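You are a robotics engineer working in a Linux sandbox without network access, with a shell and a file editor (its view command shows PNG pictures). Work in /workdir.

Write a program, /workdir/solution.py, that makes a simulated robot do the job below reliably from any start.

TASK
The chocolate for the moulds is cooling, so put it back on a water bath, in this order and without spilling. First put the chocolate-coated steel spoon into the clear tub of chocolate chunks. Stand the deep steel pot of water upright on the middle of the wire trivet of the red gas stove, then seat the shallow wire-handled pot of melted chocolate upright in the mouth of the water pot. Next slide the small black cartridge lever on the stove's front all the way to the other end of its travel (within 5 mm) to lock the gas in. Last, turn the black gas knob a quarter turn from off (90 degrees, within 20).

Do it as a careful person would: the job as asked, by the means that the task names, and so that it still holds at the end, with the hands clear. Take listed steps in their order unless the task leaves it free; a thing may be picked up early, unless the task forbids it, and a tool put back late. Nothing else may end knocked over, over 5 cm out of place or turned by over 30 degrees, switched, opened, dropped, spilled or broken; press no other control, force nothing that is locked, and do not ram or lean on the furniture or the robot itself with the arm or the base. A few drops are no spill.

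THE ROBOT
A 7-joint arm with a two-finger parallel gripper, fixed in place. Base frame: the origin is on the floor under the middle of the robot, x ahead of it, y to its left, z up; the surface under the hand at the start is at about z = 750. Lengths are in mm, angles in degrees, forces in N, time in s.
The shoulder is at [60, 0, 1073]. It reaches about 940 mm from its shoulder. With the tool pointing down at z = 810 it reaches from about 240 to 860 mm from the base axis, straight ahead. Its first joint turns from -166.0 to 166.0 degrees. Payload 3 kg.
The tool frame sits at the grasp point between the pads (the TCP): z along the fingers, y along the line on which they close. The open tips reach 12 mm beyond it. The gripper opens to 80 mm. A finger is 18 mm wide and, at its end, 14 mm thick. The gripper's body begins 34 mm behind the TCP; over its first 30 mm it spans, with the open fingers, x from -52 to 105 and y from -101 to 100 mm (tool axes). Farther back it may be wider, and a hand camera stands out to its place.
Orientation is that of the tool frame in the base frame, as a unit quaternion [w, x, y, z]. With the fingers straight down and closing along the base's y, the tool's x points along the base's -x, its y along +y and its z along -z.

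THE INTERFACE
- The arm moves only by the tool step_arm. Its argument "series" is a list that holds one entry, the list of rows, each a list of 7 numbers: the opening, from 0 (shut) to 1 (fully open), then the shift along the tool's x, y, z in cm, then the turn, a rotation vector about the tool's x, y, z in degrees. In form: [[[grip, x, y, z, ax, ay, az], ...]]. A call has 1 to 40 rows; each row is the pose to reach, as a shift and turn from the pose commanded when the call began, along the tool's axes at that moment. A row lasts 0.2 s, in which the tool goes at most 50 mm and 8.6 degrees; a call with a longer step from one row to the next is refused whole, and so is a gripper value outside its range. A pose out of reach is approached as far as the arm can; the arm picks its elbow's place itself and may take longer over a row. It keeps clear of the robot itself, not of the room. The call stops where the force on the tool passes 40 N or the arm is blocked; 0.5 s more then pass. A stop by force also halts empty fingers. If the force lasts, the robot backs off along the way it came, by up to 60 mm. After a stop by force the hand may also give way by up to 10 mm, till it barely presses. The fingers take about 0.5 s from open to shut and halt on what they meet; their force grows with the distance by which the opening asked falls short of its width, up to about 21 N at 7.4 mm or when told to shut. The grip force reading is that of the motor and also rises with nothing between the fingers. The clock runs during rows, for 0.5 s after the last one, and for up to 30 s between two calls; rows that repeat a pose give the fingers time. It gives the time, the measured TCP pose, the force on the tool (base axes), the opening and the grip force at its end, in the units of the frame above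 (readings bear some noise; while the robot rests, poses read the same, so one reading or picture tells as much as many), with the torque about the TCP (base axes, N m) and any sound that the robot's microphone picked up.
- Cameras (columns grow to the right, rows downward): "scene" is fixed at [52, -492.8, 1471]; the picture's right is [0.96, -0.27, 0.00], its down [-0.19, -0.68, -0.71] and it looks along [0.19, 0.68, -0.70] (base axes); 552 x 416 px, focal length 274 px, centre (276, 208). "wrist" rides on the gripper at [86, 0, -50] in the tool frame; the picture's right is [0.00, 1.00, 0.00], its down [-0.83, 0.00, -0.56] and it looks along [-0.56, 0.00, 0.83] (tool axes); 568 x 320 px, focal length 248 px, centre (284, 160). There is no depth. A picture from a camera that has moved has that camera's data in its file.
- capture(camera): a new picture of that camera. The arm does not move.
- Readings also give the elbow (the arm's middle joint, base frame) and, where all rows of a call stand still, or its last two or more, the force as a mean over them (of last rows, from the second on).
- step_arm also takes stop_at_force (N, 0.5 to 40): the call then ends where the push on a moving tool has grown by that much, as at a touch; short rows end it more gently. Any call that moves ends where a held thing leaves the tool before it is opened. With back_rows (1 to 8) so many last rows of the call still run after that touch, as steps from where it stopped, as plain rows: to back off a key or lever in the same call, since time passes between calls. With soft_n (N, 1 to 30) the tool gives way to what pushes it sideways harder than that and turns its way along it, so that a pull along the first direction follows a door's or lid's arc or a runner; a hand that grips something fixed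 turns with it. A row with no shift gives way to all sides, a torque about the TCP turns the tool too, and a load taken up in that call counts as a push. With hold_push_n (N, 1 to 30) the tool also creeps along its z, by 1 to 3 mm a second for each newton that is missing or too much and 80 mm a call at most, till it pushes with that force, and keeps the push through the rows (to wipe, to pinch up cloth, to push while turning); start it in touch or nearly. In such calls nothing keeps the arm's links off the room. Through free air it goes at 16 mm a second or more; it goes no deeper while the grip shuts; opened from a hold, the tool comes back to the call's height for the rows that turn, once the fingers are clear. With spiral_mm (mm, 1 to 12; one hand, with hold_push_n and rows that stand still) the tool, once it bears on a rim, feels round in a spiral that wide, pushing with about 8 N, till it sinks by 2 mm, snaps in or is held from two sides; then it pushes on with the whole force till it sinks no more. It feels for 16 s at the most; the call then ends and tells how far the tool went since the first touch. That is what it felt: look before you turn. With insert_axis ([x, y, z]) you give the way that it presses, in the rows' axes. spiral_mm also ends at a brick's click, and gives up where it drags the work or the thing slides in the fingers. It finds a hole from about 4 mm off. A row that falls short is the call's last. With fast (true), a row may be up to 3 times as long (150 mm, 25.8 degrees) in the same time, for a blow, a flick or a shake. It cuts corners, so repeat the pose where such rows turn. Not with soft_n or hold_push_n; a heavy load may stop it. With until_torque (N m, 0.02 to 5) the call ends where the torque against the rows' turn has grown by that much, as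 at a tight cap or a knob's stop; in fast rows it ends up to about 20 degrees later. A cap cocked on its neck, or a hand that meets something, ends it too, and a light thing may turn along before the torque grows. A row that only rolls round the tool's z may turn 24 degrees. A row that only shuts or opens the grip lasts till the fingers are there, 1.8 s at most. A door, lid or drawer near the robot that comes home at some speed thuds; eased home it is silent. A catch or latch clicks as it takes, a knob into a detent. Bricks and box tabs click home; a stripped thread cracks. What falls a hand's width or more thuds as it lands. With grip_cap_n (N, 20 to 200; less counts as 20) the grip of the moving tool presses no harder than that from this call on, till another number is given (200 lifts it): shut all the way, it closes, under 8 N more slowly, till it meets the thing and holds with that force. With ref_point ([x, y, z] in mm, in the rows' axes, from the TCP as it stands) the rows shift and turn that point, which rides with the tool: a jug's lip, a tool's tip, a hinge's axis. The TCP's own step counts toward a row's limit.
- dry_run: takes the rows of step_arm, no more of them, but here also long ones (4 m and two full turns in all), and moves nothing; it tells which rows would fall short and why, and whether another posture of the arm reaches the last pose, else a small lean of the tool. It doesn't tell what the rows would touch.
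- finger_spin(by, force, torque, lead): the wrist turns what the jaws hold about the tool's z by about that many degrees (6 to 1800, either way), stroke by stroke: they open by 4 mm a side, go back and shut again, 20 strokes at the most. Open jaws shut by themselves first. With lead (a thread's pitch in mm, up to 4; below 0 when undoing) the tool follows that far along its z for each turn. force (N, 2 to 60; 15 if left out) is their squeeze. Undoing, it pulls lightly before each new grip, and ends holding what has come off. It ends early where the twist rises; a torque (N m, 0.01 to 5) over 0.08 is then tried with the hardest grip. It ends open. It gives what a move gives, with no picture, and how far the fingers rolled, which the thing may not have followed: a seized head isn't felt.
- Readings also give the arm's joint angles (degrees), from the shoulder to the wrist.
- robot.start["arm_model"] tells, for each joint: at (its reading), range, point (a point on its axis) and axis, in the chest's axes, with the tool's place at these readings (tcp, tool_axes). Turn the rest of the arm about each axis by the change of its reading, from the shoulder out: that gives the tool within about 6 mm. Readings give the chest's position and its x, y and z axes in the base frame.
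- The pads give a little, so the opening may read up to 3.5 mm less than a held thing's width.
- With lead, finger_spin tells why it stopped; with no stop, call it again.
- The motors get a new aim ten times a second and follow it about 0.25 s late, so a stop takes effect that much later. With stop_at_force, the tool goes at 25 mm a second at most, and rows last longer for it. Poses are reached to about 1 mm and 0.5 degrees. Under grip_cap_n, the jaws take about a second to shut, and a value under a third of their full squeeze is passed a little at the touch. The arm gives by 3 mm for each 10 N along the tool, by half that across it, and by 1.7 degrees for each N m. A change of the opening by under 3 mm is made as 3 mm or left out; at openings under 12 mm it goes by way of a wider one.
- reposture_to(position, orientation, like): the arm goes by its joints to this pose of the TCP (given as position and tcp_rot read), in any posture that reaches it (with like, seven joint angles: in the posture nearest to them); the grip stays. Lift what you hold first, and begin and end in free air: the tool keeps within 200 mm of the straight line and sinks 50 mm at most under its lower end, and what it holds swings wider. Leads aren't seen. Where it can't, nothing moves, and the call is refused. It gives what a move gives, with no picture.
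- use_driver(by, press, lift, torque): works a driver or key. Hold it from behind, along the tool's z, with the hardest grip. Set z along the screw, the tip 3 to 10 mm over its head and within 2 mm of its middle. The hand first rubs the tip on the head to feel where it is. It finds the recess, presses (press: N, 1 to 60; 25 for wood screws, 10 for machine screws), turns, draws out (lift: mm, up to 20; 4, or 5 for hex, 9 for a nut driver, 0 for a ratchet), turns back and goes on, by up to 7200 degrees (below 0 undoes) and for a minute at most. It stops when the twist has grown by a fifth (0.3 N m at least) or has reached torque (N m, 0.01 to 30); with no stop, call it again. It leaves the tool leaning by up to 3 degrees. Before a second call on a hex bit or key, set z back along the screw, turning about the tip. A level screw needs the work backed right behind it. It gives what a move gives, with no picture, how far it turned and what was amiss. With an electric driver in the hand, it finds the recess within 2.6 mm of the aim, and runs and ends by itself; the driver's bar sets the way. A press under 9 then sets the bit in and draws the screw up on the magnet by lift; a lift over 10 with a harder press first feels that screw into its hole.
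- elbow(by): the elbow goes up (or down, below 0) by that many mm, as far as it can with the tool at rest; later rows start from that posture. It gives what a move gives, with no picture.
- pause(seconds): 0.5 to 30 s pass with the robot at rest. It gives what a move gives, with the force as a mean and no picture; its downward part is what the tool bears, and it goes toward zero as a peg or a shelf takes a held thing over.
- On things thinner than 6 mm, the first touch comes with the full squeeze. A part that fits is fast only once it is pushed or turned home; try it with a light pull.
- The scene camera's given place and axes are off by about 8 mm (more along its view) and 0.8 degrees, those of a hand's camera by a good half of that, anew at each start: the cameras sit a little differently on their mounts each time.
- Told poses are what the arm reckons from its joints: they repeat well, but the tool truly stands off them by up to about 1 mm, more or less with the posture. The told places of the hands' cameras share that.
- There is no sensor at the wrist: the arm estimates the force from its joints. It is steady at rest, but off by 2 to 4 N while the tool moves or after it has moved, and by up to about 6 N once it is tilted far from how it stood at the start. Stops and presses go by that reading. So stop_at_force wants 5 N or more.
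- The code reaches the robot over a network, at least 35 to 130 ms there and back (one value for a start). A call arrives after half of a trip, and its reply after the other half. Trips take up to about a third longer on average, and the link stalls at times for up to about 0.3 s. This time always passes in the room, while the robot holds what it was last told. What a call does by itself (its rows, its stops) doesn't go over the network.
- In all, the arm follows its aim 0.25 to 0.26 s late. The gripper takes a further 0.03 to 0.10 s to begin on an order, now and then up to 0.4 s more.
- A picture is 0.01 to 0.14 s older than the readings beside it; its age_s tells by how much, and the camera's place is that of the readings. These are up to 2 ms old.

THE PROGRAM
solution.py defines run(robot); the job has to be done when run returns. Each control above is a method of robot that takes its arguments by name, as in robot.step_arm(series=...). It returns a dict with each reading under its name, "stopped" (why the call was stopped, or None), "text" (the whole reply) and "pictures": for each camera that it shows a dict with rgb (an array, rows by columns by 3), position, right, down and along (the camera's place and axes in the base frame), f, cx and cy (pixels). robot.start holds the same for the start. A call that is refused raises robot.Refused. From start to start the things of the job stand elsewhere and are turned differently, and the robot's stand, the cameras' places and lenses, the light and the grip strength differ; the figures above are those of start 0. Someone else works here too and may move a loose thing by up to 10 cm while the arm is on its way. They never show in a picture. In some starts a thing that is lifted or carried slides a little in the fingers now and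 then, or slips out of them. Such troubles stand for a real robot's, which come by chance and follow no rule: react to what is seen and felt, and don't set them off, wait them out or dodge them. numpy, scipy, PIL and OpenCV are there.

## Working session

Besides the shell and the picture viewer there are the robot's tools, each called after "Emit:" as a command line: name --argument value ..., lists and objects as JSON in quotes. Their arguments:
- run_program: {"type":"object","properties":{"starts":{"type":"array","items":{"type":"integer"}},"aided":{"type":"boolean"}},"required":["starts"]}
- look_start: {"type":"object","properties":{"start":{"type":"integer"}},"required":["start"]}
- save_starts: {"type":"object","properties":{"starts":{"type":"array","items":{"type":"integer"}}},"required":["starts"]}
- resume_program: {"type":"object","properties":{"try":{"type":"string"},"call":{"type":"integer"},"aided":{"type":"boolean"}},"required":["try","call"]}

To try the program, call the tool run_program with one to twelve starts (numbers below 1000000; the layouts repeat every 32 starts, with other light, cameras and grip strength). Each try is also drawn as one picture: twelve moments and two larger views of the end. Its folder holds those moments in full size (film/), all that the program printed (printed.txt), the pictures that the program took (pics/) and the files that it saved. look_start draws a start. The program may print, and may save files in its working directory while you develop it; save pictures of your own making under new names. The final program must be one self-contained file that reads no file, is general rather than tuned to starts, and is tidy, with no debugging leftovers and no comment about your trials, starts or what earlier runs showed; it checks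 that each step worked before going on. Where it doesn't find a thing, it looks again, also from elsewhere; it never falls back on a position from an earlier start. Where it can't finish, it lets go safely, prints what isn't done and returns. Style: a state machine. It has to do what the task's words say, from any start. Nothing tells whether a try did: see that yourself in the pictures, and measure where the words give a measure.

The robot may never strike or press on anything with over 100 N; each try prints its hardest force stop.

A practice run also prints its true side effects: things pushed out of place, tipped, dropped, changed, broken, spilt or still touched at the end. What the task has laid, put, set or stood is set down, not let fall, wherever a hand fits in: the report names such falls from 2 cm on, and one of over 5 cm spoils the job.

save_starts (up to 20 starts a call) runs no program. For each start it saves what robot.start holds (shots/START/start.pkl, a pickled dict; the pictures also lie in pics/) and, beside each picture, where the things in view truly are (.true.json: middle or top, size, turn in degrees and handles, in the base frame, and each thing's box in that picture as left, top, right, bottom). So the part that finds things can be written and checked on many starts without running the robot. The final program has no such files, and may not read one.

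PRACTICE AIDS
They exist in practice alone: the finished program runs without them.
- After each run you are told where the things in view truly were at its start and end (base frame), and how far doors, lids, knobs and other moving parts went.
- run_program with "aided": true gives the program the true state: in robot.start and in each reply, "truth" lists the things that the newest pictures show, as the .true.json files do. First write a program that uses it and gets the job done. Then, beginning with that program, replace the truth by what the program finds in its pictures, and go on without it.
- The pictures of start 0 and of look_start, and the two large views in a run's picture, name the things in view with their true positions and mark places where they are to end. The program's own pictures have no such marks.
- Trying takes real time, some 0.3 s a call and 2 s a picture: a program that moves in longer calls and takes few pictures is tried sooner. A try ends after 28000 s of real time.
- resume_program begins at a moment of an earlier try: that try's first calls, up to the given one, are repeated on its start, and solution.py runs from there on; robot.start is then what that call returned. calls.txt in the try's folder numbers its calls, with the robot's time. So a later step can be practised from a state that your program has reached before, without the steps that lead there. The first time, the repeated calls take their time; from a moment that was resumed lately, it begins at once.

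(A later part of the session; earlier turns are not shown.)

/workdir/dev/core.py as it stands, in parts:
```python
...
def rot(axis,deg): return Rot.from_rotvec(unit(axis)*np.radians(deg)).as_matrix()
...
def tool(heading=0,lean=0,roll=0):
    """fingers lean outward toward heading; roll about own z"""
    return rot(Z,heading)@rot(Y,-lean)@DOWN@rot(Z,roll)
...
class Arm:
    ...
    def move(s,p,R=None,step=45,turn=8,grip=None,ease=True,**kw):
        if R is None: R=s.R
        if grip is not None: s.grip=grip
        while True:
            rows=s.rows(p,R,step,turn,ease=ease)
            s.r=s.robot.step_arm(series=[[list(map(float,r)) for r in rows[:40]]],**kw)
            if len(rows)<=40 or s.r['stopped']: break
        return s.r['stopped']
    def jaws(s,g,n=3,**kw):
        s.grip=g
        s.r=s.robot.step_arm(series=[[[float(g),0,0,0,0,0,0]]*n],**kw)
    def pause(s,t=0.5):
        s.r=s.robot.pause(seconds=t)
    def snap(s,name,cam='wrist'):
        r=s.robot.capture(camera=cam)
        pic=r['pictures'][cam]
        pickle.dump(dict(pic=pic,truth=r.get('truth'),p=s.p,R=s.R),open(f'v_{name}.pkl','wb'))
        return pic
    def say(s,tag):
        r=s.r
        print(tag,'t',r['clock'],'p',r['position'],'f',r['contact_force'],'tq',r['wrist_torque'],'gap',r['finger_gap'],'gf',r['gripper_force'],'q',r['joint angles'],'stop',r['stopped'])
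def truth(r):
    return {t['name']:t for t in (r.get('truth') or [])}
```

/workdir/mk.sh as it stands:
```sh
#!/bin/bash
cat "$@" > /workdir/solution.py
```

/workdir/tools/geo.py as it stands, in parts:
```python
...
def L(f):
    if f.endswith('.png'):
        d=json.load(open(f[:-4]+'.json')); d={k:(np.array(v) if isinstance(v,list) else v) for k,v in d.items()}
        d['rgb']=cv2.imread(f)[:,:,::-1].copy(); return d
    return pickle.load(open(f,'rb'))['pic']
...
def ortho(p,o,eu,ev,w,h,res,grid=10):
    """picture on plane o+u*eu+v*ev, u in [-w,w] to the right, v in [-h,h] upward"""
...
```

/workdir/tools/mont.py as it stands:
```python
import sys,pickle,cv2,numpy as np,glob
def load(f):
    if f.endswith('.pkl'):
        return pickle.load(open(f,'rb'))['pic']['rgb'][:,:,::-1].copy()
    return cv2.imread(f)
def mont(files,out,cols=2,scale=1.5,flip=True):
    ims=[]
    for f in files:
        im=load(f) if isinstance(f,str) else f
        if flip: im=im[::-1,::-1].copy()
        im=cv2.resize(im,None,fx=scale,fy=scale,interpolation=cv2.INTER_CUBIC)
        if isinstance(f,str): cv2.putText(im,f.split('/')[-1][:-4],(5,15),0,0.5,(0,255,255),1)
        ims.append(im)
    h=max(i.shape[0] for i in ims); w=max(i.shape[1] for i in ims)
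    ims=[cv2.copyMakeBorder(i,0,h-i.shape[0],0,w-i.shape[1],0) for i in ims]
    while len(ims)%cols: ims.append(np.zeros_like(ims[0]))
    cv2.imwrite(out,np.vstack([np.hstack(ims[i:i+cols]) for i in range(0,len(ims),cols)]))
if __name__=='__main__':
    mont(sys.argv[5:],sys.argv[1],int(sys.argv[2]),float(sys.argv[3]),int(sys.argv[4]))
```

View /workdir/tmp/a.png

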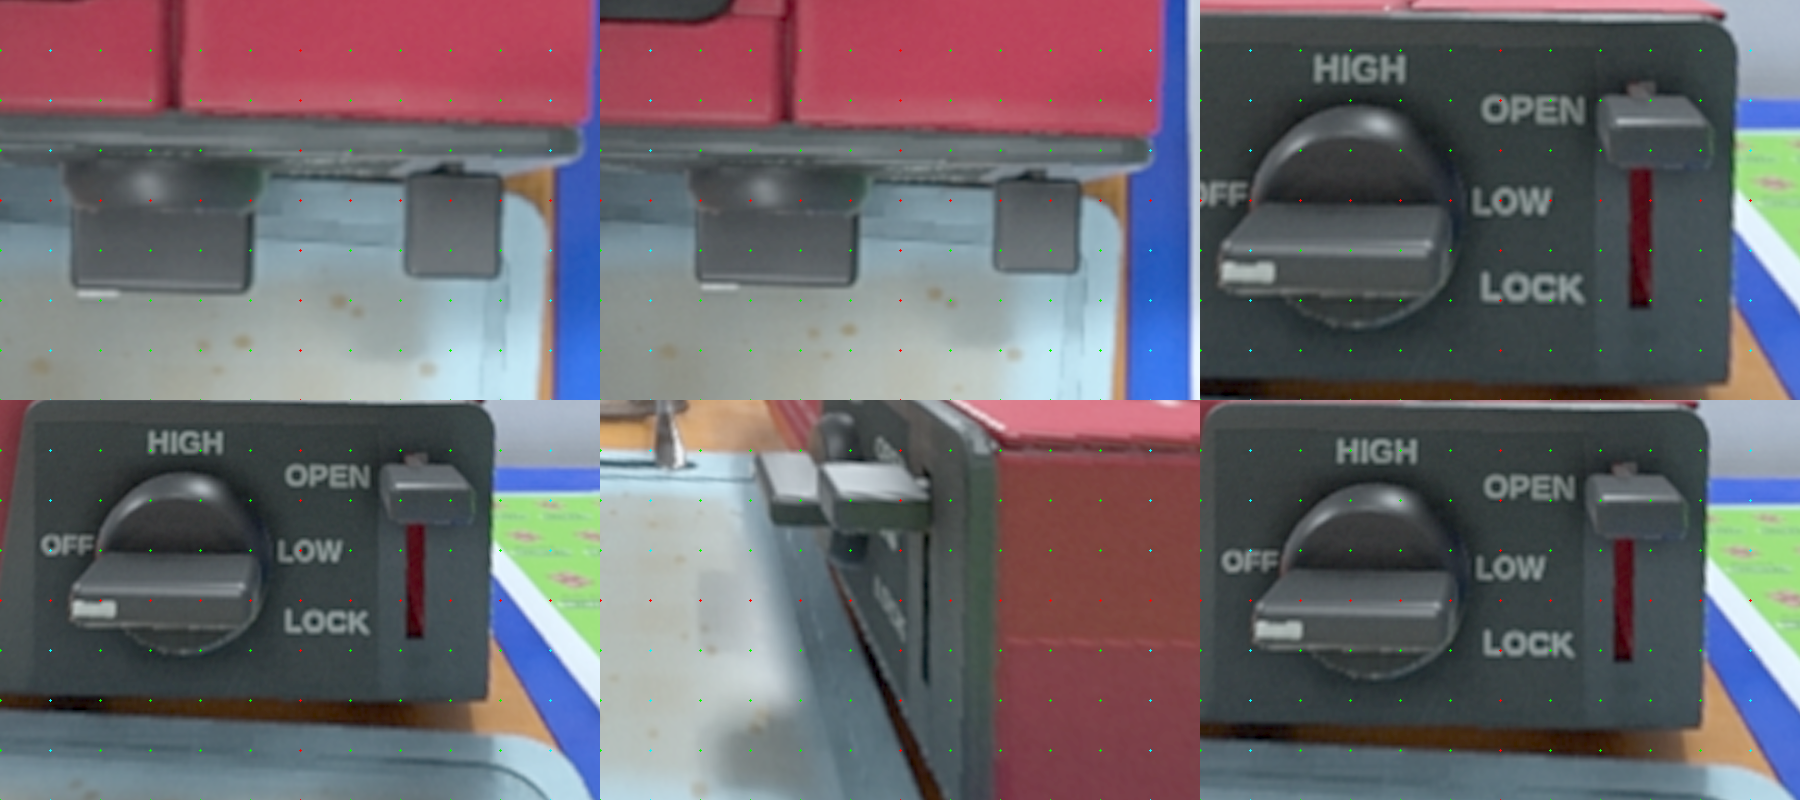

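View /workdir/tmp/b.png

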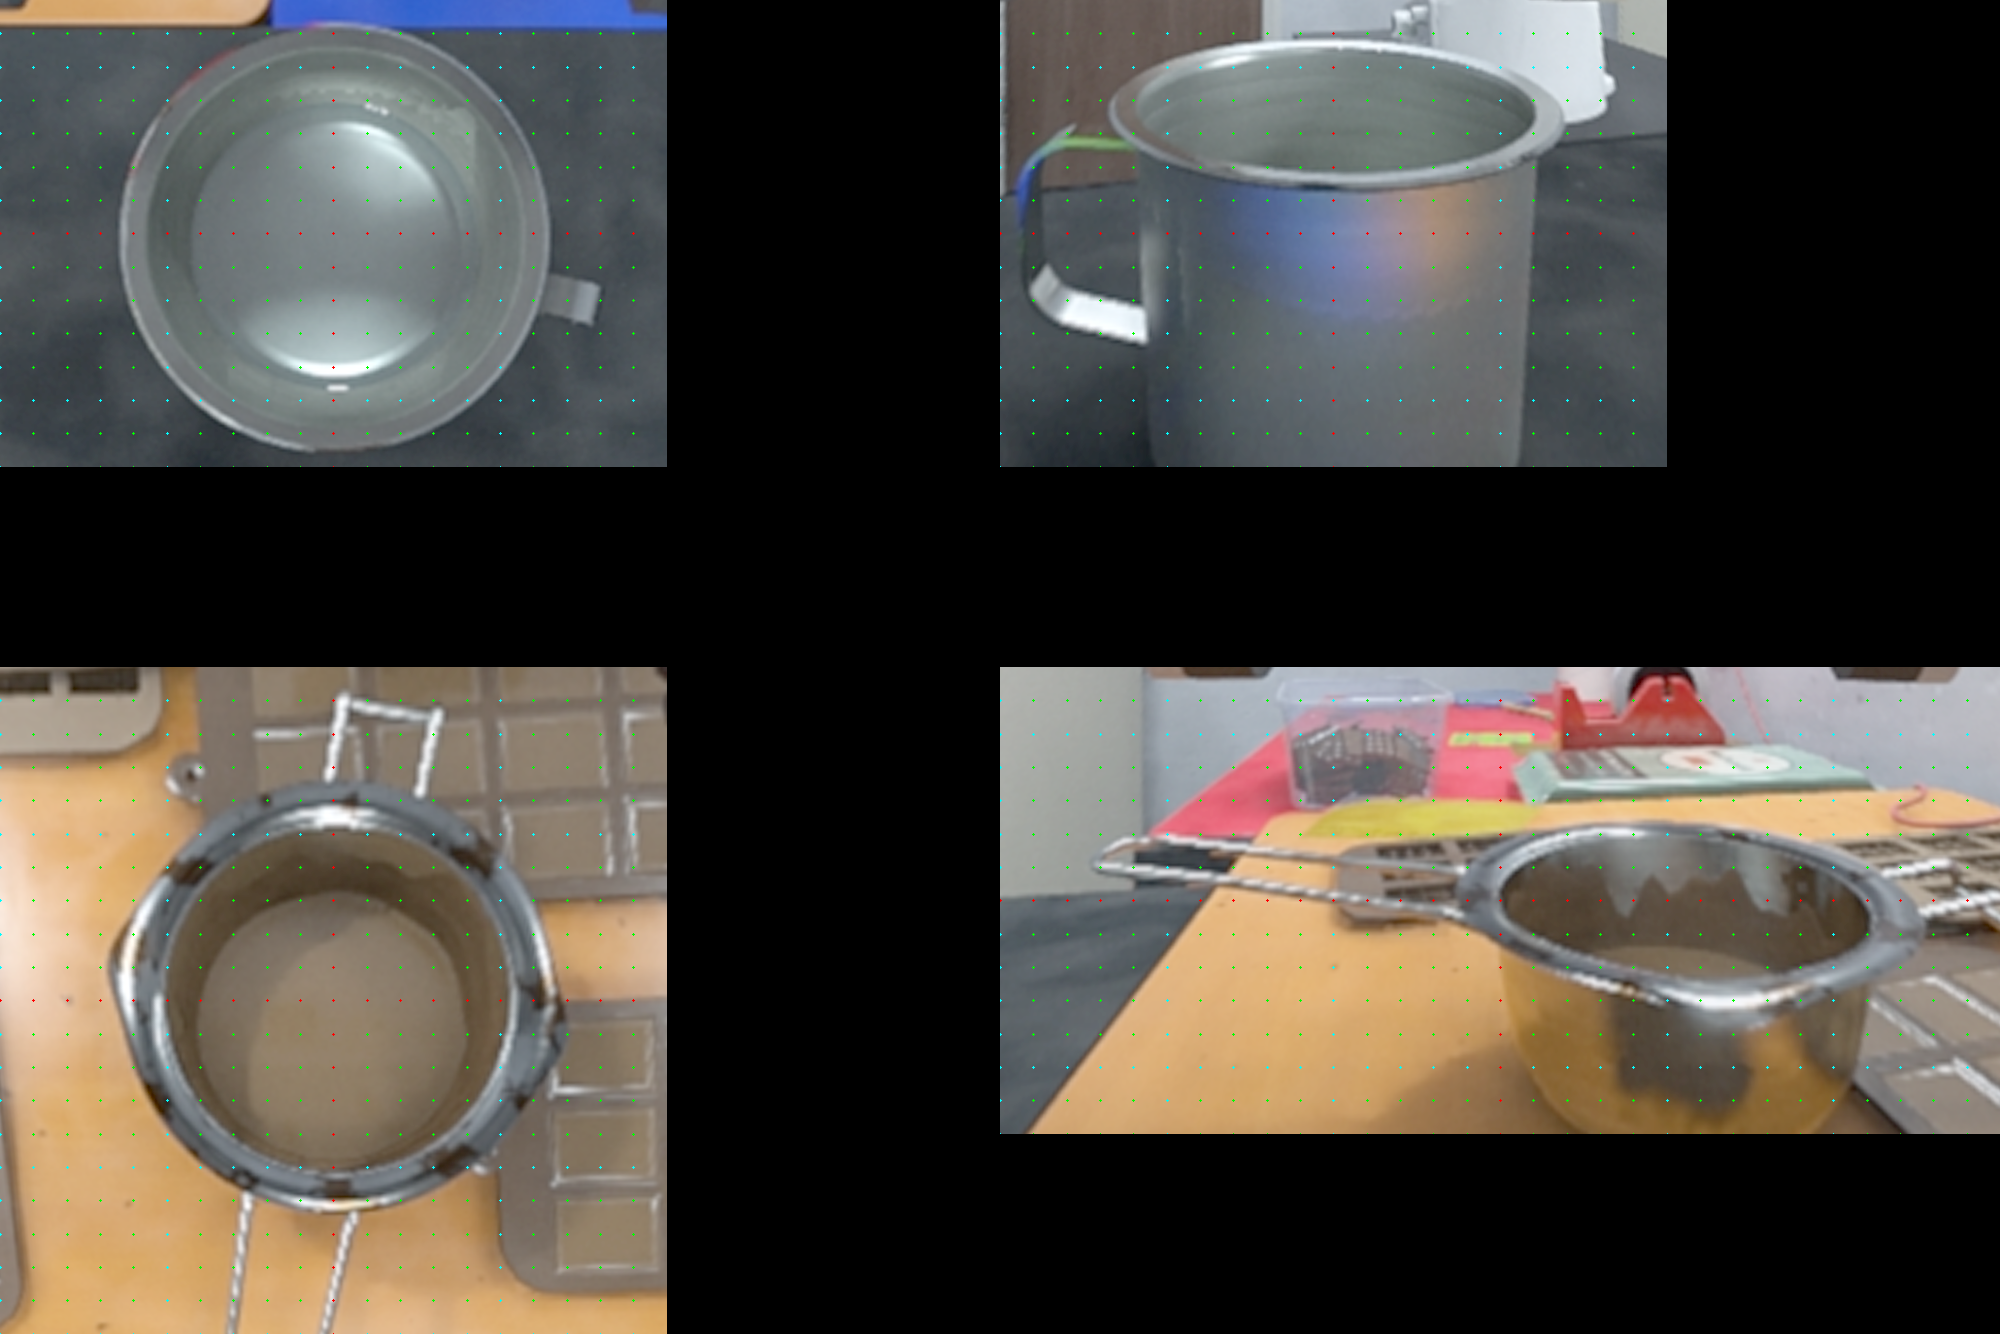

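```bash
cd /workdir && python3 - <<'E'
import sys,glob; sys.path.insert(0,'tools')
from geo import *; from mont import mont
seen={}
for f in sorted(glob.glob('runs/004_start0/v_*.pkl')):
    for t in pickle.load(open(f,'rb'))['truth']:
        k=(t['name'],str(t.get('centre')))
        if k not in seen:
            seen[k]=1; print(f[-12:],{a:b for a,b in t.items() if a not in('box','corners','own_corners')})
A='runs/004_start0/v_';B='runs/005_start0/v_'
g=lambda im:np.clip(255*(im/255.)**0.7,0,255).astype(np.uint8)
ims=[g(ortho(L(A+'tub.pkl'),[844,346,z],[0,-1,0],[1,0,0],120,90,0.35)) for z in (838,820)]+[g(ortho(L(A+'tub2.pkl'),[844,346,z],[0,-1,0],[1,0,0],120,90,0.35)) for z in (838,820)]
ims+=[g(ortho(L(A+'spoon.pkl'),[628,99,768],[0,-1,0],[1,0,0],120,90,0.35)),g(ortho(L(A+'spoon2.pkl'),[628,99,768],[0,-1,0],[0,0,1],120,90,0.35))]
mont(ims,'tmp/a.png',2,1,0)
E
```

```text
/v_front.pkl {'name': 'dessert spoon', 'centre': [628.0, 99.0, 764.0], 'size': [175.0, 37.0, 16.0], 'yaw': -89.0, 'tilt': 1, 'foot_top_z': [755.0, 774.0]}
/v_front.pkl {'name': 'chocolate chunk tub', 'centre': [844.0, 346.0, 794.0], 'size': [190.0, 138.0, 88.0], 'yaw': -84.0, 'tilt': 0, 'foot_top_z': [750.0, 838.0]}
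/v_front.pkl {'name': 'steel water pot', 'centre': [349.0, -246.0, 797.0], 'size': [117.0, 153.0, 94.0], 'yaw': 167.0, 'tilt': 0, 'foot_top_z': [750.0, 844.0]}
/v_front.pkl {'name': 'stove trivet', 'top': [806.0, 1.0, 865.0], 'size': [130.0, 130.0], 'yaw': -90.0}
/v_front.pkl {'name': 'melting pot', 'centre': [588.0, 393.0, 784.0], 'size': [131.0, 268.0, 69.0], 'yaw': -100.0, 'tilt': 0, 'foot_top_z': [750.0, 819.0]}
/v_front.pkl {'name': 'water bath', 'top': [353.0, -228.0, 790.0], 'size': [80.0, 80.0], 'yaw': -171.0}
/v_front.pkl {'name': 'cartridge lever', 'centre': [669.0, -163.0, 818.0], 'handles': [[664.0, -163.0, 818.0]], 'moves': 'slides', 'axis': [0.0, 0.0, -1.0], 'now': 0.0, 'shut_open': [0.0, 34.0]}
/v_front.pkl {'name': 'gas knob', 'centre': [669.0, -107.0, 798.0], 'handles': [[660.0, -107.0, 798.0]], 'moves': 'turns', 'axis': [1.0, -0.02, 0.0], 'pivot': [678.0, -107.0, 798.0], 'now': 0.0, 'shut_open': [0.0, 170.0]}
/v_front.pkl {'name': 'chopping board', 'centre': [608.0, -75.0, 754.0], 'size': [236.0, 146.0, 8.0], 'yaw': -93.0, 'tilt': 0, 'foot_top_z': [750.0, 758.0]}
/v_front.pkl {'name': 'cartridge cover', 'centre': [817.0, -160.0, 832.0], 'handles': [[732.0, -141.0, 838.0]], 'moves': 'turns', 'axis': [1.0, -0.02, 0.0], 'pivot': [810.0, -185.0, 802.0], 'now': -0.0, 'shut_open': [0.0, 100.0]}
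/v_front.pkl {'name': 'gas cartridge', 'centre': [824.0, -150.0, 802.0], 'size': [62.0, 62.0, 188.0], 'yaw': -91.0, 'tilt': 90, 'foot_top_z': [771.0, 834.0]}
/v_front.pkl {'name': 'wire trivet', 'centre': [812.0, 9.0, 853.0], 'size': [225.0, 232.0, 24.0], 'yaw': -90.0, 'tilt': 0, 'foot_top_z': [841.0, 865.0]}
/v_front.pkl {'name': 'portable gas stove', 'centre': [810.0, -27.0, 806.0], 'size': [317.0, 259.0, 111.0], 'yaw': -91.0, 'tilt': 0, 'foot_top_z': [750.0, 861.0]}
/v_front.pkl {'name': 'foil wrapper', 'centre': [668.0, -327.0, 751.0], 'top_z': 751.0, 'lies_open': 1.0}
/v_front.pkl {'name': 'foil wrapper', 'centre': [671.0, -333.0, 751.0], 'top_z': 751.0, 'lies_open': 1.0}
/v_front.pkl {'name': 'foil wrapper', 'centre': [674.0, -335.0, 751.0], 'top_z': 752.0, 'lies_open': 1.0}
v_front2.pkl {'name': 'label sheet', 'centre': [703.0, -366.0, 750.0], 'top_z': 751.0, 'lies_open': 1.0}
v_mp_low.pkl {'name': 'glossy mould', 'centre': [621.0, 563.0, 753.0], 'size': [107.0, 224.0, 7.0], 'yaw': -83.0, 'tilt': 0, 'foot_top_z': [750.0, 757.0]}
v_mp_low.pkl {'name': 'filled mould', 'centre': [589.0, 225.0, 753.0], 'size': [107.0, 224.0, 7.0], 'yaw': 2.0, 'tilt': 0, 'foot_top_z': [750.0, 757.0]}
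v_mp_low.pkl {'name': 'filled mould', 'centre': [727.0, 334.0, 753.0], 'size': [107.0, 224.0, 7.0], 'yaw': 4.0, 'tilt': 0, 'foot_top_z': [750.0, 757.0]}
v_mp_low.pkl {'name': 'gold pouch', 'centre': [547.0, 674.0, 750.0], 'top_z': 751.0, 'lies_open': 1.0}
v_mp_low.pkl {'name': 'pointed chocolate chunk', 'centre': [801.0, 357.0, 834.0], 'size': [40.0, 22.0, 11.0], 'yaw': -85.0, 'tilt': 0, 'foot_top_z': [829.0, 840.0]}
v_mp_low.pkl {'name': 'gold pouch', 'centre': [552.0, 676.0, 750.0], 'top_z': 752.0, 'lies_open': 1.0}
v_mp_low.pkl {'name': 'gold pouch', 'centre': [556.0, 678.0, 751.0], 'top_z': 752.0, 'lies_open': 1.0}
v_mp_low.pkl {'name': 'gold pouch', 'centre': [561.0, 677.0, 751.0], 'top_z': 752.0, 'lies_open': 1.0}
_mp_near.pkl {'name': 'chocolate slab', 'centre': [814.0, 352.0, 816.0], 'size': [106.0, 47.0, 25.0], 'yaw': -85.0, 'tilt': 0, 'foot_top_z': [804.0, 829.0]}
_mp_near.pkl {'name': 'chocolate wedge', 'centre': [835.0, 395.0, 815.0], 'size': [53.0, 68.0, 23.0], 'yaw': -85.0, 'tilt': 0, 'foot_top_z': [804.0, 827.0]}
_mp_near.pkl {'name': 'chocolate slab', 'centre': [820.0, 344.0, 791.0], 'size': [150.0, 52.0, 25.0], 'yaw': -85.0, 'tilt': 0, 'foot_top_z': [779.0, 804.0]}
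_mp_near.pkl {'name': 'chocolate slab', 'centre': [839.0, 379.0, 766.0], 'size': [75.0, 95.0, 25.0], 'yaw': -84.0, 'tilt': 0, 'foot_top_z': [754.0, 779.0]}
v_mp_top.pkl {'name': 'long chocolate shard', 'centre': [864.0, 327.0, 822.0], 'size': [119.0, 67.0, 22.0], 'yaw': -82.0, 'tilt': 8, 'foot_top_z': [802.0, 843.0]}
/v_spoon.pkl {'name': 'chocolate slab', 'centre': [848.0, 309.0, 766.0], 'size': [70.0, 96.0, 25.0], 'yaw': -84.0, 'tilt': 0, 'foot_top_z': [754.0, 779.0]}
v_trivet.pkl {'name': 'dark chocolate pack', 'centre': [962.0, 286.0, 826.0], 'size': [310.0, 150.0, 26.0], 'yaw': -91.0, 'tilt': 76, 'foot_top_z': [750.0, 902.0]}
t0/v_tub.pkl {'name': 'chocolate chip', 'centre': [842.0, 354.0, 813.0], 'size': [12.0, 8.0, 6.0], 'yaw': 160.0, 'tilt': 0, 'foot_top_z': [810.0, 816.0]}
t0/v_tub.pkl {'name': 'chocolate chip', 'centre': [846.0, 368.0, 813.0], 'size': [11.0, 7.0, 6.0], 'yaw': 110.0, 'tilt': 0, 'foot_top_z': [810.0, 816.0]}
t0/v_tub.pkl {'name': 'chocolate chip', 'centre': [842.0, 354.0, 807.0], 'size': [13.0, 9.0, 6.0], 'yaw': 10.0, 'tilt': 0, 'foot_top_z': [804.0, 810.0]}
t0/v_tub.pkl {'name': 'chocolate chip', 'centre': [850.0, 382.0, 813.0], 'size': [13.0, 9.0, 6.0], 'yaw': 60.0, 'tilt': 0, 'foot_top_z': [810.0, 816.0]}
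0/v_tub2.pkl {'name': 'square chocolate chunk', 'centre': [877.0, 369.0, 810.0], 'size': [28.0, 26.0, 12.0], 'yaw': -84.0, 'tilt': 0, 'foot_top_z': [804.0, 816.0]}
```

View /workdir/tmp/a.png

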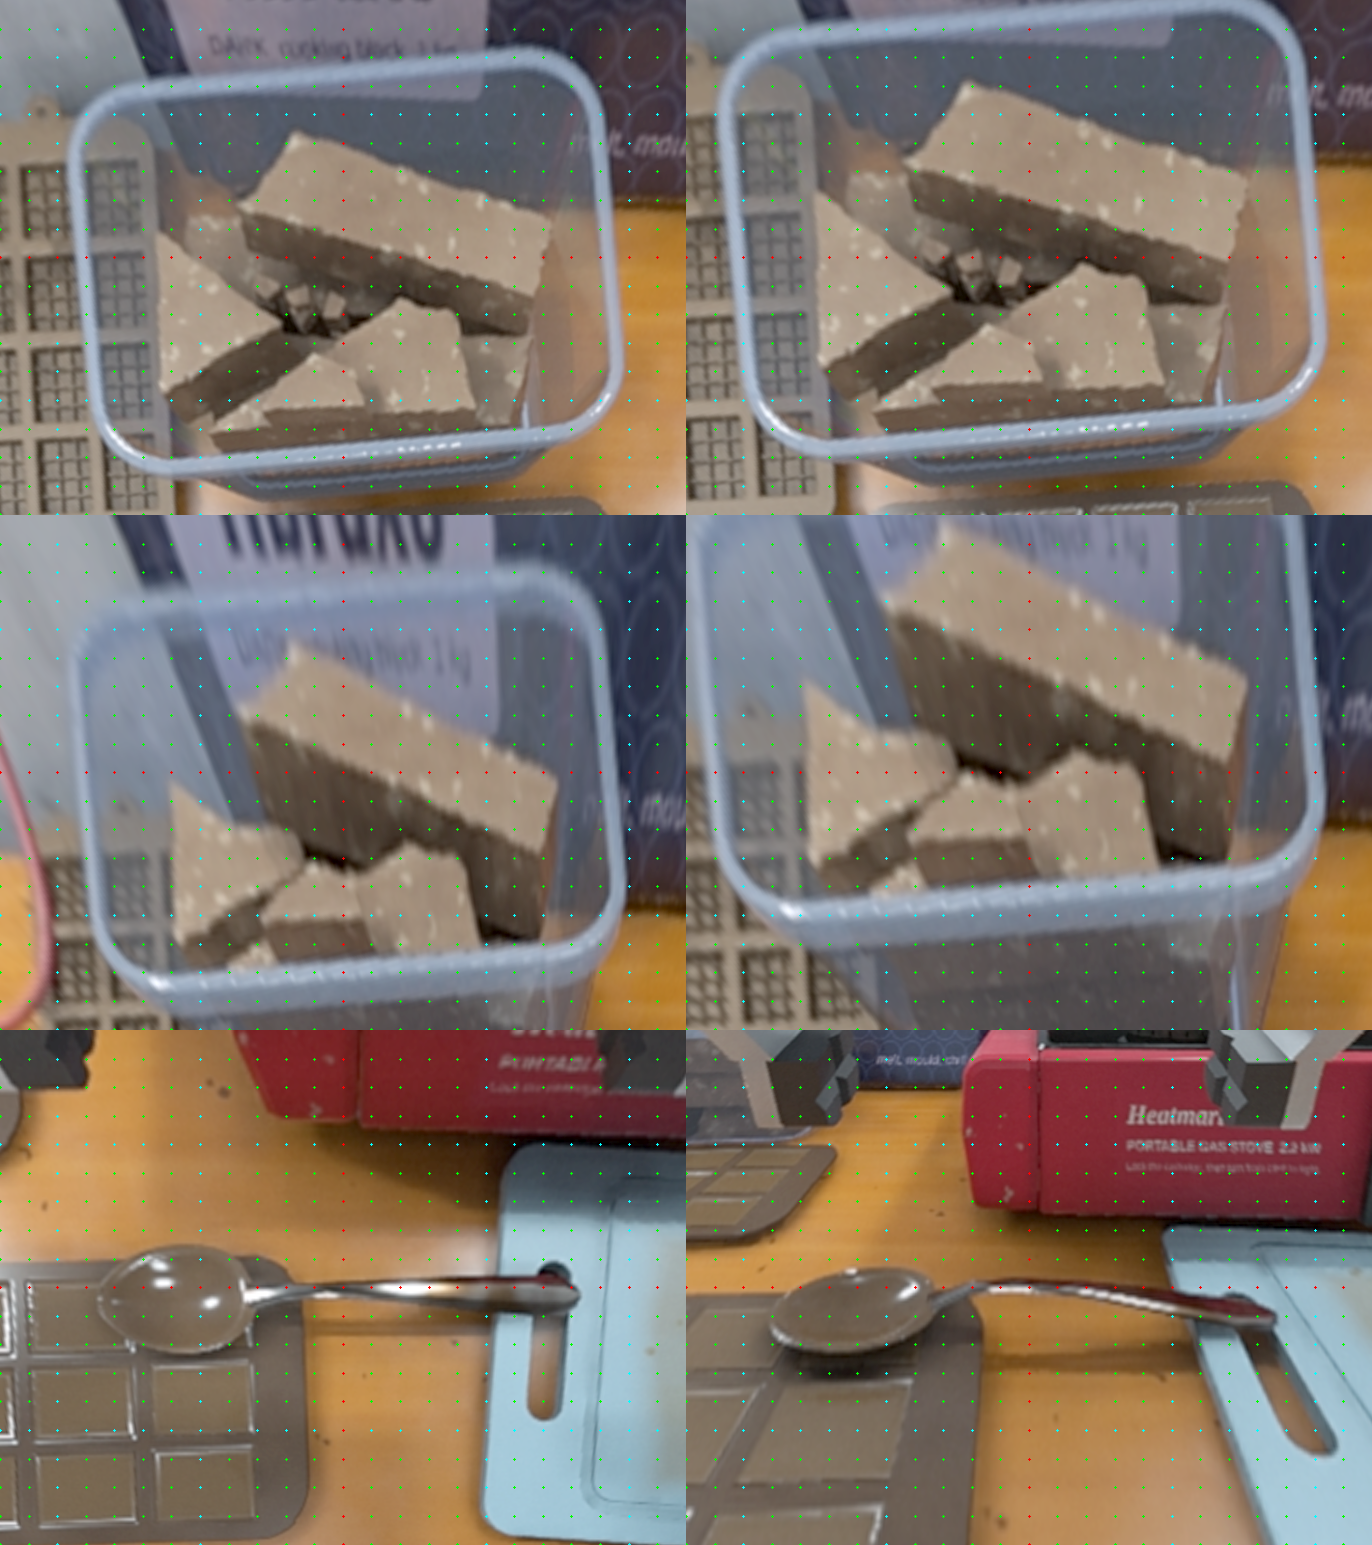

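```bash
cd /workdir && cat > dev/e3.py <<'E'
def show(a,tag,*names):
    a.say(tag)
    T=truth(a.r)
    for n in names:
        t=T.get(n); print('     ',n,t and {k:t[k] for k in t if k in('centre','top','yaw','tilt','foot_top_z','now')})
def d2(deg): return np.array([np.cos(np.radians(deg)),np.sin(np.radians(deg)),0])
def run(robot):
    a=Arm(robot); T=truth(robot.start)
    W=('steel water pot','water bath'); M=('melting pot',)
    c=np.array(T['water bath']['top']); c[2]=750
    side=60   # direction from the pot's middle to the grasp
    R=tool(side-90,0)
    g=c+57.5*d2(side)
    a.move(g+[0,0,160],R,grip=0.55); a.move(g+[0,0,74],R,step=15); show(a,'down',*W)
    a.jaws(0,5); show(a,'shut',*W); a.snap('wp_grip')
    a.move(g+[0,0,104],R,step=6); a.pause(1); show(a,'lift',*W); a.snap('wp_lift'); a.snap('wp_lift_s','scene')
    a.move(g+[0,0,230],R,step=20); show(a,'up',*W)
    t=np.array(T['stove trivet']['top']); side=180; R=tool(90,0); g=t+57.5*d2(side)
    a.move(g+[0,0,115],R,step=25,turn=5); a.pause(1);show(a,'over',*W); a.snap('wp_over'); a.snap('wp_over_s','scene')
    a.move(g+[0,0,60],R,step=5,ease=False,stop_at_force=6); show(a,'set',*W); a.pause(.5); show(a,'set',*W)
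    a.jaws(0.5,4); show(a,'open',*W)
    a.move(a.p+[0,0,80]); show(a,'clear',*W)
    # melting pot
    m=T['melting pot']; h=m['yaw']+270
    c=np.array(m['centre'])-41*d2(h); c[2]=750
    a.move([600,300,1000],tool(h-180,0))
    R=tool(h-180,0); g=c+80*d2(h)
    a.move(g+[0,0,120],R,grip=0.8); a.snap('mp_pre'); a.move(g+[0,0,56],R,step=15); show(a,'down',*M)
    a.jaws(0,5); show(a,'shut',*M); a.snap('mp_grip')
    a.move(g+[0,0,90],R,step=6); a.pause(1); show(a,'lift',*M); a.snap('mp_lift'); a.snap('mp_lift_s','scene')
    a.pause(5); show(a,'wait',*M)
    a.move(g+[0,0,56],R,step=6); a.jaws(0.8,4); show(a,'back',*M)
    a.move(a.p+[0,0,80]); show(a,'clear',*M)
E
./mk.sh dev/core.py dev/e3.py
cat > tools/pr.sh <<'E'
#!/bin/bash
D=$(ls -d /workdir/runs/* | tail -1); cat $D/printed.txt | sed "s/'//g; s/\.0\b//g; s/, /,/g"
E
chmod +x tools/pr.sh
```

```text
(no output)
```

Emit:
run_program --starts '[0]' --aided true

```text
start 0: the program ran to its end; ended at 56 s after 31 calls; force stops 0; side effects: none; picture: runs/006_start0/film.png
truly, at the start (base frame, mm): dessert spoon middle [628.0, 99.0, 764.0], turned -89.0 degrees; chocolate chunk tub middle [844.0, 346.0, 794.0], turned -84.0 degrees; steel water pot middle [349.0, -246.0, 797.0], turned 167.0 degrees; stove trivet top [806.0, 1.0, 865.0], turned -90.0 degrees; melting pot middle [588.0, 393.0, 784.0], turned -100.0 degrees; water bath top [353.0, -228.0, 790.0], turned -171.0 degrees; cartridge lever middle [669.0, -163.0, 818.0], slid to 0.0 (shut 0.0, open 34.0); gas knob middle [669.0, -107.0, 798.0], turned to 0.0 degrees (shut 0.0, open 170.0); filled mould middle [589.0, 225.0, 753.0], turned 2.0 degrees
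truly, at the end (base frame, mm): dessert spoon middle [628.0, 99.0, 764.0], turned -89.0 degrees; chocolate chunk tub middle [844.0, 346.0, 794.0], turned -84.0 degrees; steel water pot middle [818.0, 7.0, 912.0], turned -72.0 degrees; melting pot middle [589.0, 393.0, 784.0], turned -100.0 degrees; cartridge lever middle [669.0, -163.0, 818.0], slid to 0.0 (shut 0.0, open 34.0); gas knob middle [669.0, -107.0, 798.0], turned to 0.0 degrees (shut 0.0, open 170.0); glossy mould middle [621.0, 563.0, 753.0], turned -83.0 degrees; filled mould middle [589.0, 225.0, 753.0], turned 2.0 degrees; filled mould middle [727.0, 334.0, 753.0], turned 4.0 degrees; pointed chocolate chunk middle [801.0, 357.0, 834.0], turned -85.0 degrees; chocolate slab middle [814.0, 352.0, 816.0], turned -85.0 degrees; chocolate slab middle [820.0, 344.0, 791.0], turned -85.0 degrees; chocolate wedge middle [835.0, 395.0, 815.0], turned -85.0 degrees; gold pouch middle [561.0, 677.0, 751.0], its own corners [[518.0, 742.0, 747.0], [484.0, 663.0, 751.0], [604.0, 612.0, 750.0], [638.0, 691.0, 750.0]], 100% lying open; chocolate slab middle [839.0, 379.0, 766.0], turned -84.0 degrees; matt mould middle [839.0, 503.0, 753.0], turned -89.0 degrees
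truly, parts that move: cartridge lever slides from 0 (shut) to 34 (open) mm: 0 at the start, 0 to 0 on the way, 0 at the end; gas knob turns from 0 (shut) to 170 (open) degrees: 0 at the start, 0 to 0 on the way, 0 at the end; cartridge cover turns from 0 (shut) to 100 (open) degrees: -0 at the start, -0 to -0 on the way, -0 at the end
19.0, 8.0, 914.0], 'yaw': -72.0, 'tilt': 4, 'foot_top_z': [861.0, 966.0]}
      water bath None
set t 27.8 p [748.6, 1.2, 945.4] f [-0.3, -0.2, -3.2] tq [-0.08, 0.06, -0.11] gap 3.6 gf 20.7 q [10.9, 32.1, -12.9, 92.6, 8.3, 55.8, -94.8] stop None
      steel water pot {'centre': [819.0, 8.0, 914.0], 'yaw': -72.0, 'tilt': 4, 'foot_top_z': [861.0, 966.0]}
      water bath None
open t 29.3 p [748.9, 1.2, 945.1] f [-0.4, -0.3, -0.7] tq [-0.09, -0.01, -0.07] gap 40.5 gf 0.0 q [10.7, 32.5, -12.8, 92.0, 8.4, 56.6, -94.9] stop None
      steel water pot {'centre': [818.0, 7.0, 912.0], 'yaw': -72.0, 'tilt': 0, 'foot_top_z': [865.0, 959.0]}
      water bath None
clear t 30.5 p [748.8, 1.1, 1025.5] f [-0.9, -0.2, -1.7] tq [0.01, -0.22, 0.06] gap 40.5 gf 0.2 q [10.5, 27.7, -12.9, 87.3, 6.7, 65.9, -93.8] stop None
      steel water pot {'centre': [818.0, 7.0, 912.0], 'yaw': -72.0, 'tilt': 0, 'foot_top_z': [865.0, 959.0]}
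      water bath None
down t 38.9 p [550.2, 399.3, 805.7] f [0.7, -0.6, 0.9] tq [0.07, 0.03, -0.03] gap 64.5 gf 0.0 q [48.9, 37.0, -10.0, 108.1, 10.2, 35.5, 42.5] stop None
      melting pot {'centre': [588.0, 393.0, 784.0], 'yaw': -100.0, 'tilt': 0, 'foot_top_z': [750.0, 819.0]}
shut t 40.7 p [550.0, 400.0, 806.4] f [0.2, -0.7, 1.0] tq [0.14, 0.07, 0.0] gap 35.3 gf 21.0 q [49.0, 37.1, -10.1, 107.9, 10.0, 35.8, 42.6] stop None
      melting pot {'centre': [589.0, 393.0, 785.0], 'yaw': -100.0, 'tilt': 0, 'foot_top_z': [750.0, 820.0]}
lift t 44.8 p [550.3, 399.2, 839.6] f [0.0, -0.2, -2.0] tq [-0.03, 0.1, 0.02] gap 35.1 gf 20.9 q [49.6, 33.2, -10.8, 108.4, 9.1, 39.3, 43.7] stop None
      melting pot {'centre': [581.0, 393.0, 808.0], 'yaw': -101.0, 'tilt': 21, 'foot_top_z': [728.0, 888.0]}
wait t 50.5 p [550.3, 399.2, 839.7] f [0.0, 0.1, -2.0] tq [-0.03, 0.1, 0.01] gap 35.1 gf 21.3 q [49.5, 33.2, -10.8, 108.4, 9.1, 39.3, 43.7] stop None
      melting pot {'centre': [581.0, 393.0, 808.0], 'yaw': -101.0, 'tilt': 21, 'foot_top_z': [728.0, 888.0]}
back t 54.5 p [549.1, 400.0, 805.4] f [0.6, -0.5, 1.0] tq [0.01, -0.02, -0.06] gap 63.8 gf 0.0 q [49.9, 37.2, -10.9, 108.0, 11.8, 35.8, 41.4] stop None
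      melting pot {'centre': [589.0, 393.0, 784.0], 'yaw': -100.0, 'tilt': 0, 'foot_top_z': [750.0, 819.0]}
clear t 55.7 p [549.1, 399.7, 885.5] f [-0.5, 1.2, -1.8] tq [-0.02, -0.12, 0.03] gap 63.8 gf 0.1 q [51.0, 28.2, -12.6, 108.9, 8.9, 43.7, 43.3] stop None
      melting pot {'centre': [589.0, 393.0, 784.0], 'yaw': -100.0, 'tilt': 0, 'foot_top_z': [750.0, 819.0]}
```

```bash
cd /workdir && tools/pr.sh | cut -c1-200 | head -40
```

```text
down t 5.7 p [382.4,-178.3,824.1] f [0.3,-0.6,0] tq [-0.02,0.1,-0.02] gap 44.1 gf 0 q [-0.8,4.6,-26,161.5,8.6,14.2,-4.9] stop None
      steel water pot {centre: [349,-246,797],yaw: 167,tilt: 0,foot_top_z: [750,844]}
      water bath {top: [353,-228,790],yaw: -171}
shut t 7.7 p [382.4,-178.3,824.1] f [-1,1.4,3.3] tq [-0.33,0.32,-0.11] gap 4.2 gf 20.9 q [-0.2,4.6,-26.8,161.6,6.4,14.1,-2.7] stop None
      steel water pot {centre: [351,-244,797],yaw: 167,tilt: 0,foot_top_z: [750,844]}
      water bath {top: [355,-226,790],yaw: -171}
lift t 11.6 p [381.5,-178.3,854.1] f [-0.2,-0.7,-6.3] tq [0.24,-0.13,-0.02] gap 3.6 gf 21 q [-1.3,-2.8,-28.6,162,-2.3,20.7,2] stop None
      steel water pot {centre: [352,-242,821],yaw: 168,tilt: 5,foot_top_z: [766,875]}
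      water bath {top: [356,-223,815],yaw: -170}
up t 14.3 p [381.3,-178,979.3] f [-0.3,-0.3,-6.6] tq [0.24,-0.23,0.01] gap 3.6 gf 20.8 q [-5.3,-26.3,-25.2,158,-14.8,46.9,12.4] stop None
      steel water pot {centre: [352,-242,947],yaw: 168,tilt: 5,foot_top_z: [892,1001]}
      water bath None
over t 24.1 p [748.4,1.2,979.5] f [-0.4,0.4,-5.4] tq [-0.09,0.13,-0.08] gap 3.6 gf 20.8 q [11.5,30.1,-13.8,90.6,7.7,60.4,-94.5] stop None
      steel water pot {centre: [819,8,947],yaw: -72,tilt: 5,foot_top_z: [893,1001]}
      water bath {top: [800,2,941],yaw: -50}
set t 26.7 p [748.5,1.2,945.4] f [0.2,-0.2,-3.3] tq [-0.05,0.02,-0.1] gap 3.6 gf 20.9 q [10.9,32.1,-12.9,92.7,8.3,55.8,-94.9] stop stopped in row 9: the force on the tool changed by as much as was ask
      steel water pot {centre: [819,8,914],yaw: -72,tilt: 4,foot_top_z: [861,966]}
      water bath None
set t 27.8 p [748.6,1.2,945.4] f [-0.3,-0.2,-3.2] tq [-0.08,0.06,-0.11] gap 3.6 gf 20.7 q [10.9,32.1,-12.9,92.6,8.3,55.8,-94.8] stop None
      steel water pot {centre: [819,8,914],yaw: -72,tilt: 4,foot_top_z: [861,966]}
      water bath None
open t 29.3 p [748.9,1.2,945.1] f [-0.4,-0.3,-0.7] tq [-0.09,-0.01,-0.07] gap 40.5 gf 0 q [10.7,32.5,-12.8,92,8.4,56.6,-94.9] stop None
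      steel water pot {centre: [818,7,912],yaw: -72,tilt: 0,foot_top_z: [865,959]}
      water bath None
clear t 30.5 p [748.8,1.1,1025.5] f [-0.9,-0.2,-1.7] tq [0.01,-0.22,0.06] gap 40.5 gf 0.2 q [10.5,27.7,-12.9,87.3,6.7,65.9,-93.8] stop None
      steel water pot {centre: [818,7,912],yaw: -72,tilt: 0,foot_top_z: [865,959]}
      water bath None
down t 38.9 p [550.2,399.3,805.7] f [0.7,-0.6,0.9] tq [0.07,0.03,-0.03] gap 64.5 gf 0 q [48.9,37,-10,108.1,10.2,35.5,42.5] stop None
      melting pot {centre: [588,393,784],yaw: -100,tilt: 0,foot_top_z: [750,819]}
shut t 40.7 p [550,400,806.4] f [0.2,-0.7,1] tq [0.14,0.07,0] gap 35.3 gf 21 q [49,37.1,-10.1,107.9,10,35.8,42.6] stop None
      melting pot {centre: [589,393,785],yaw: -100,tilt: 0,foot_top_z: [750,820]}
lift t 44.8 p [550.3,399.2,839.6] f [0,-0.2,-2] tq [-0.03,0.1,0.02] gap 35.1 gf 20.9 q [49.6,33.2,-10.8,108.4,9.1,39.3,43.7] stop None
      melting pot {centre: [581,393,808],yaw: -101,tilt: 21,foot_top_z: [728,888]}
wait t 50.5 p [550.3,399.2,839.7] f [0,0.1,-2] tq [-0.03,0.1,0.01] gap 35.1 gf 21.3 q [49.5,33.2,-10.8,108.4,9.1,39.3,43.7] stop None
      melting pot {centre: [581,393,808],yaw: -101,tilt: 21,foot_top_z: [728,888]}
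back t 54.5 p [549.1,400,805.4] f [0.6,-0.5,1] tq [0.01,-0.02,-0.06] gap 63.8 gf 0 q [49.9,37.2,-10.9,108,11.8,35.8,41.4] stop None
      melting pot {centre: [589,393,784],yaw: -100,tilt: 0,foot_top_z: [750,819]}
clear t 55.7 p [549.1,399.7,885.5] f [-0.5,1.2,-1.8] tq [-0.02,-0.12,0.03] gap 63.8 gf 0.1 q [51,28.2,-12.6,108.9,8.9,43.7,43.3] stop None
      melting pot {centre: [589,393,784],yaw: -100,tilt: 0,foot_top_z: [750,819]}
```

```bash
cd /workdir && D=runs/006_start0; python3 tools/mont.py tmp/a.png 3 1.1 1 $D/v_wp_grip.pkl $D/v_wp_lift.pkl $D/v_wp_over.pkl $D/v_mp_pre.pkl $D/v_mp_grip.pkl $D/v_mp_lift.pkl
```

```text
(no output)
```

View /workdir/tmp/a.png

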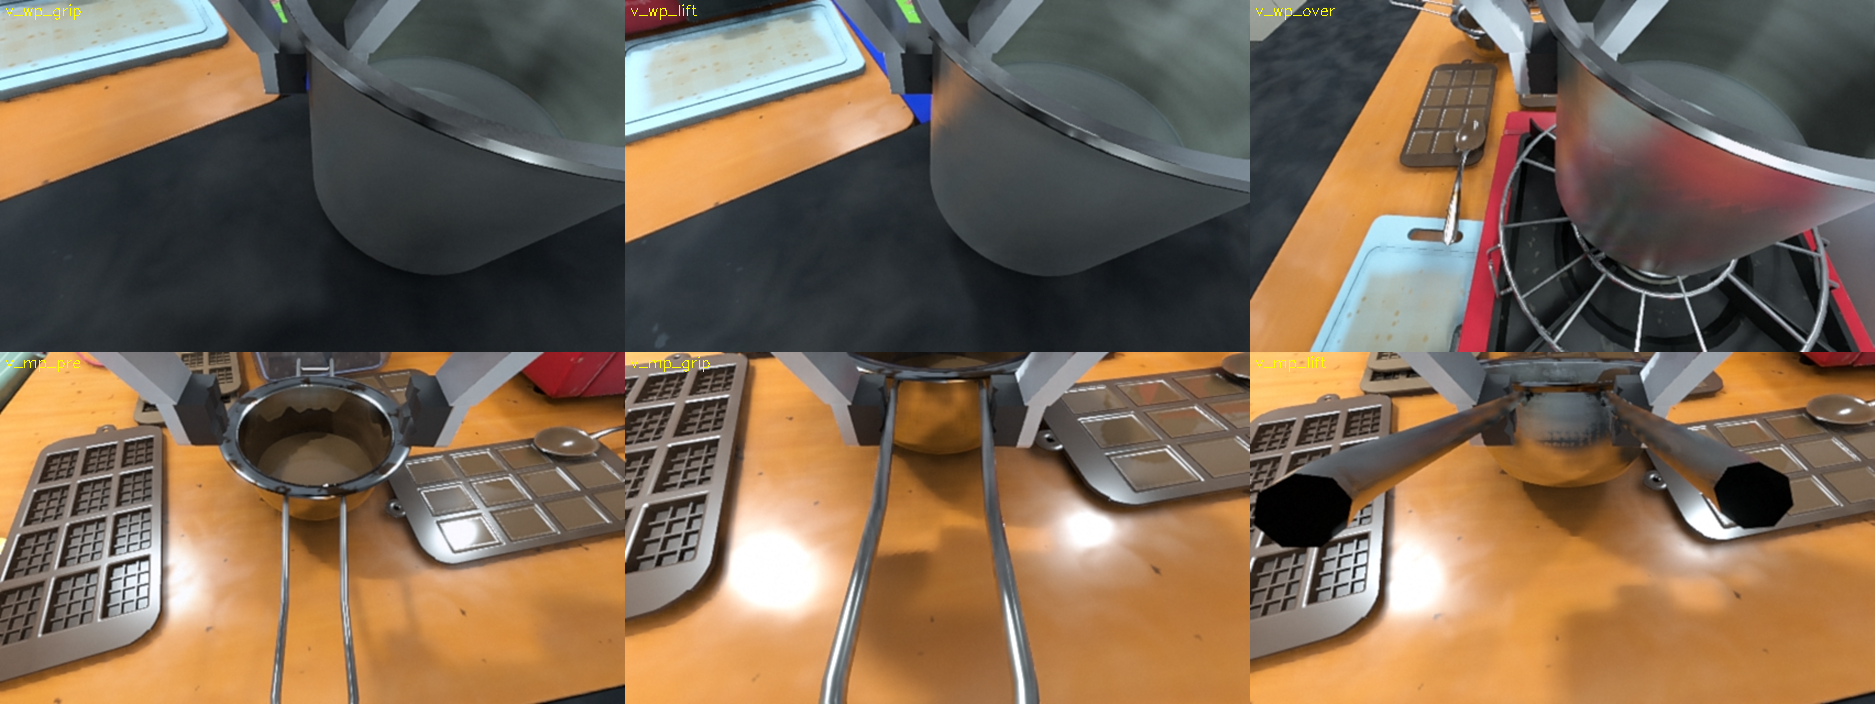

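```bash
cd /workdir && cat >> dev/core.py <<'E'
def show(a,tag,*names):
    r=a.r
    T=truth(a.r)
    s=f"{tag:7s} p {r['position']} f {r['contact_force']} gap {r['finger_gap']} gf {r['gripper_force']} q {[round(x) for x in r['joint angles']]} {'STOP '+r['stopped'][:60] if r['stopped'] else ''}"
    for n in names:
        t=T.get(n); s+=' | '+str(t and [t[k] for k in t if k in('centre','top','yaw','tilt','now')])
    print(s.replace('.0,',',').replace('.0]',']').replace(', ',','))
def d2(deg): return np.array([np.cos(np.radians(deg)),np.sin(np.radians(deg)),0])
E
cat > dev/e4.py <<'E'
def run(robot):
    a=Arm(robot); M=('melting pot',)
    def pot():
        m=truth(a.r)['melting pot']; h=m['yaw']+270
        c=np.array(m['centre'])-41*d2(h); c[2]=750
        return c,h
    def test(tag,g,R,op,lift=50):
        print('--',tag)
        a.move(g+[0,0,90],R,grip=op); a.move(g,R,step=12,stop_at_force=8); show(a,'down',*M)
        a.jaws(0,5); show(a,'shut',*M); a.snap(tag+'_g')
        p=a.p
        a.move(p+[0,0,lift],R,step=6); a.pause(3); show(a,'lift',*M); a.snap(tag+'_l')
        a.move(p,R,step=6,stop_at_force=8); a.jaws(op,4); show(a,'back',*M)
        a.move(a.p+[0,0,90])
    a.move([560,380,1000],tool(0,0)); a.snap('x')
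    # rim pinch on the right-front
    for tag,dz,lean in (('rimA',0,0),('rimB',-3,20),('rimC',18,0)):
        c,h=pot(); side=h+45
        R=rot(d2(side+90),-lean)@tool(side-270,0)
        if (R[:,2]@d2(side))>0: R=rot(d2(side+90),lean)@tool(side-270,0)
        test(tag,c+57*d2(side)+[0,0,56-dz],R,0.45)
    a.move([520,400,980],tool(80,0)); a.move([520,400,980],tool(-10,0,-180))
    for tag,lean,dz in (('w55',55,0),('w45',45,4)):
        c,h=pot(); R=tool(h-180,lean,-180)
        g=c+81*d2(h)+[0,0,55]+dz*R[:,2]
        test(tag,g,R,0.8)
E
./mk.sh dev/core.py dev/e4.py
```

```text
(no output)
```

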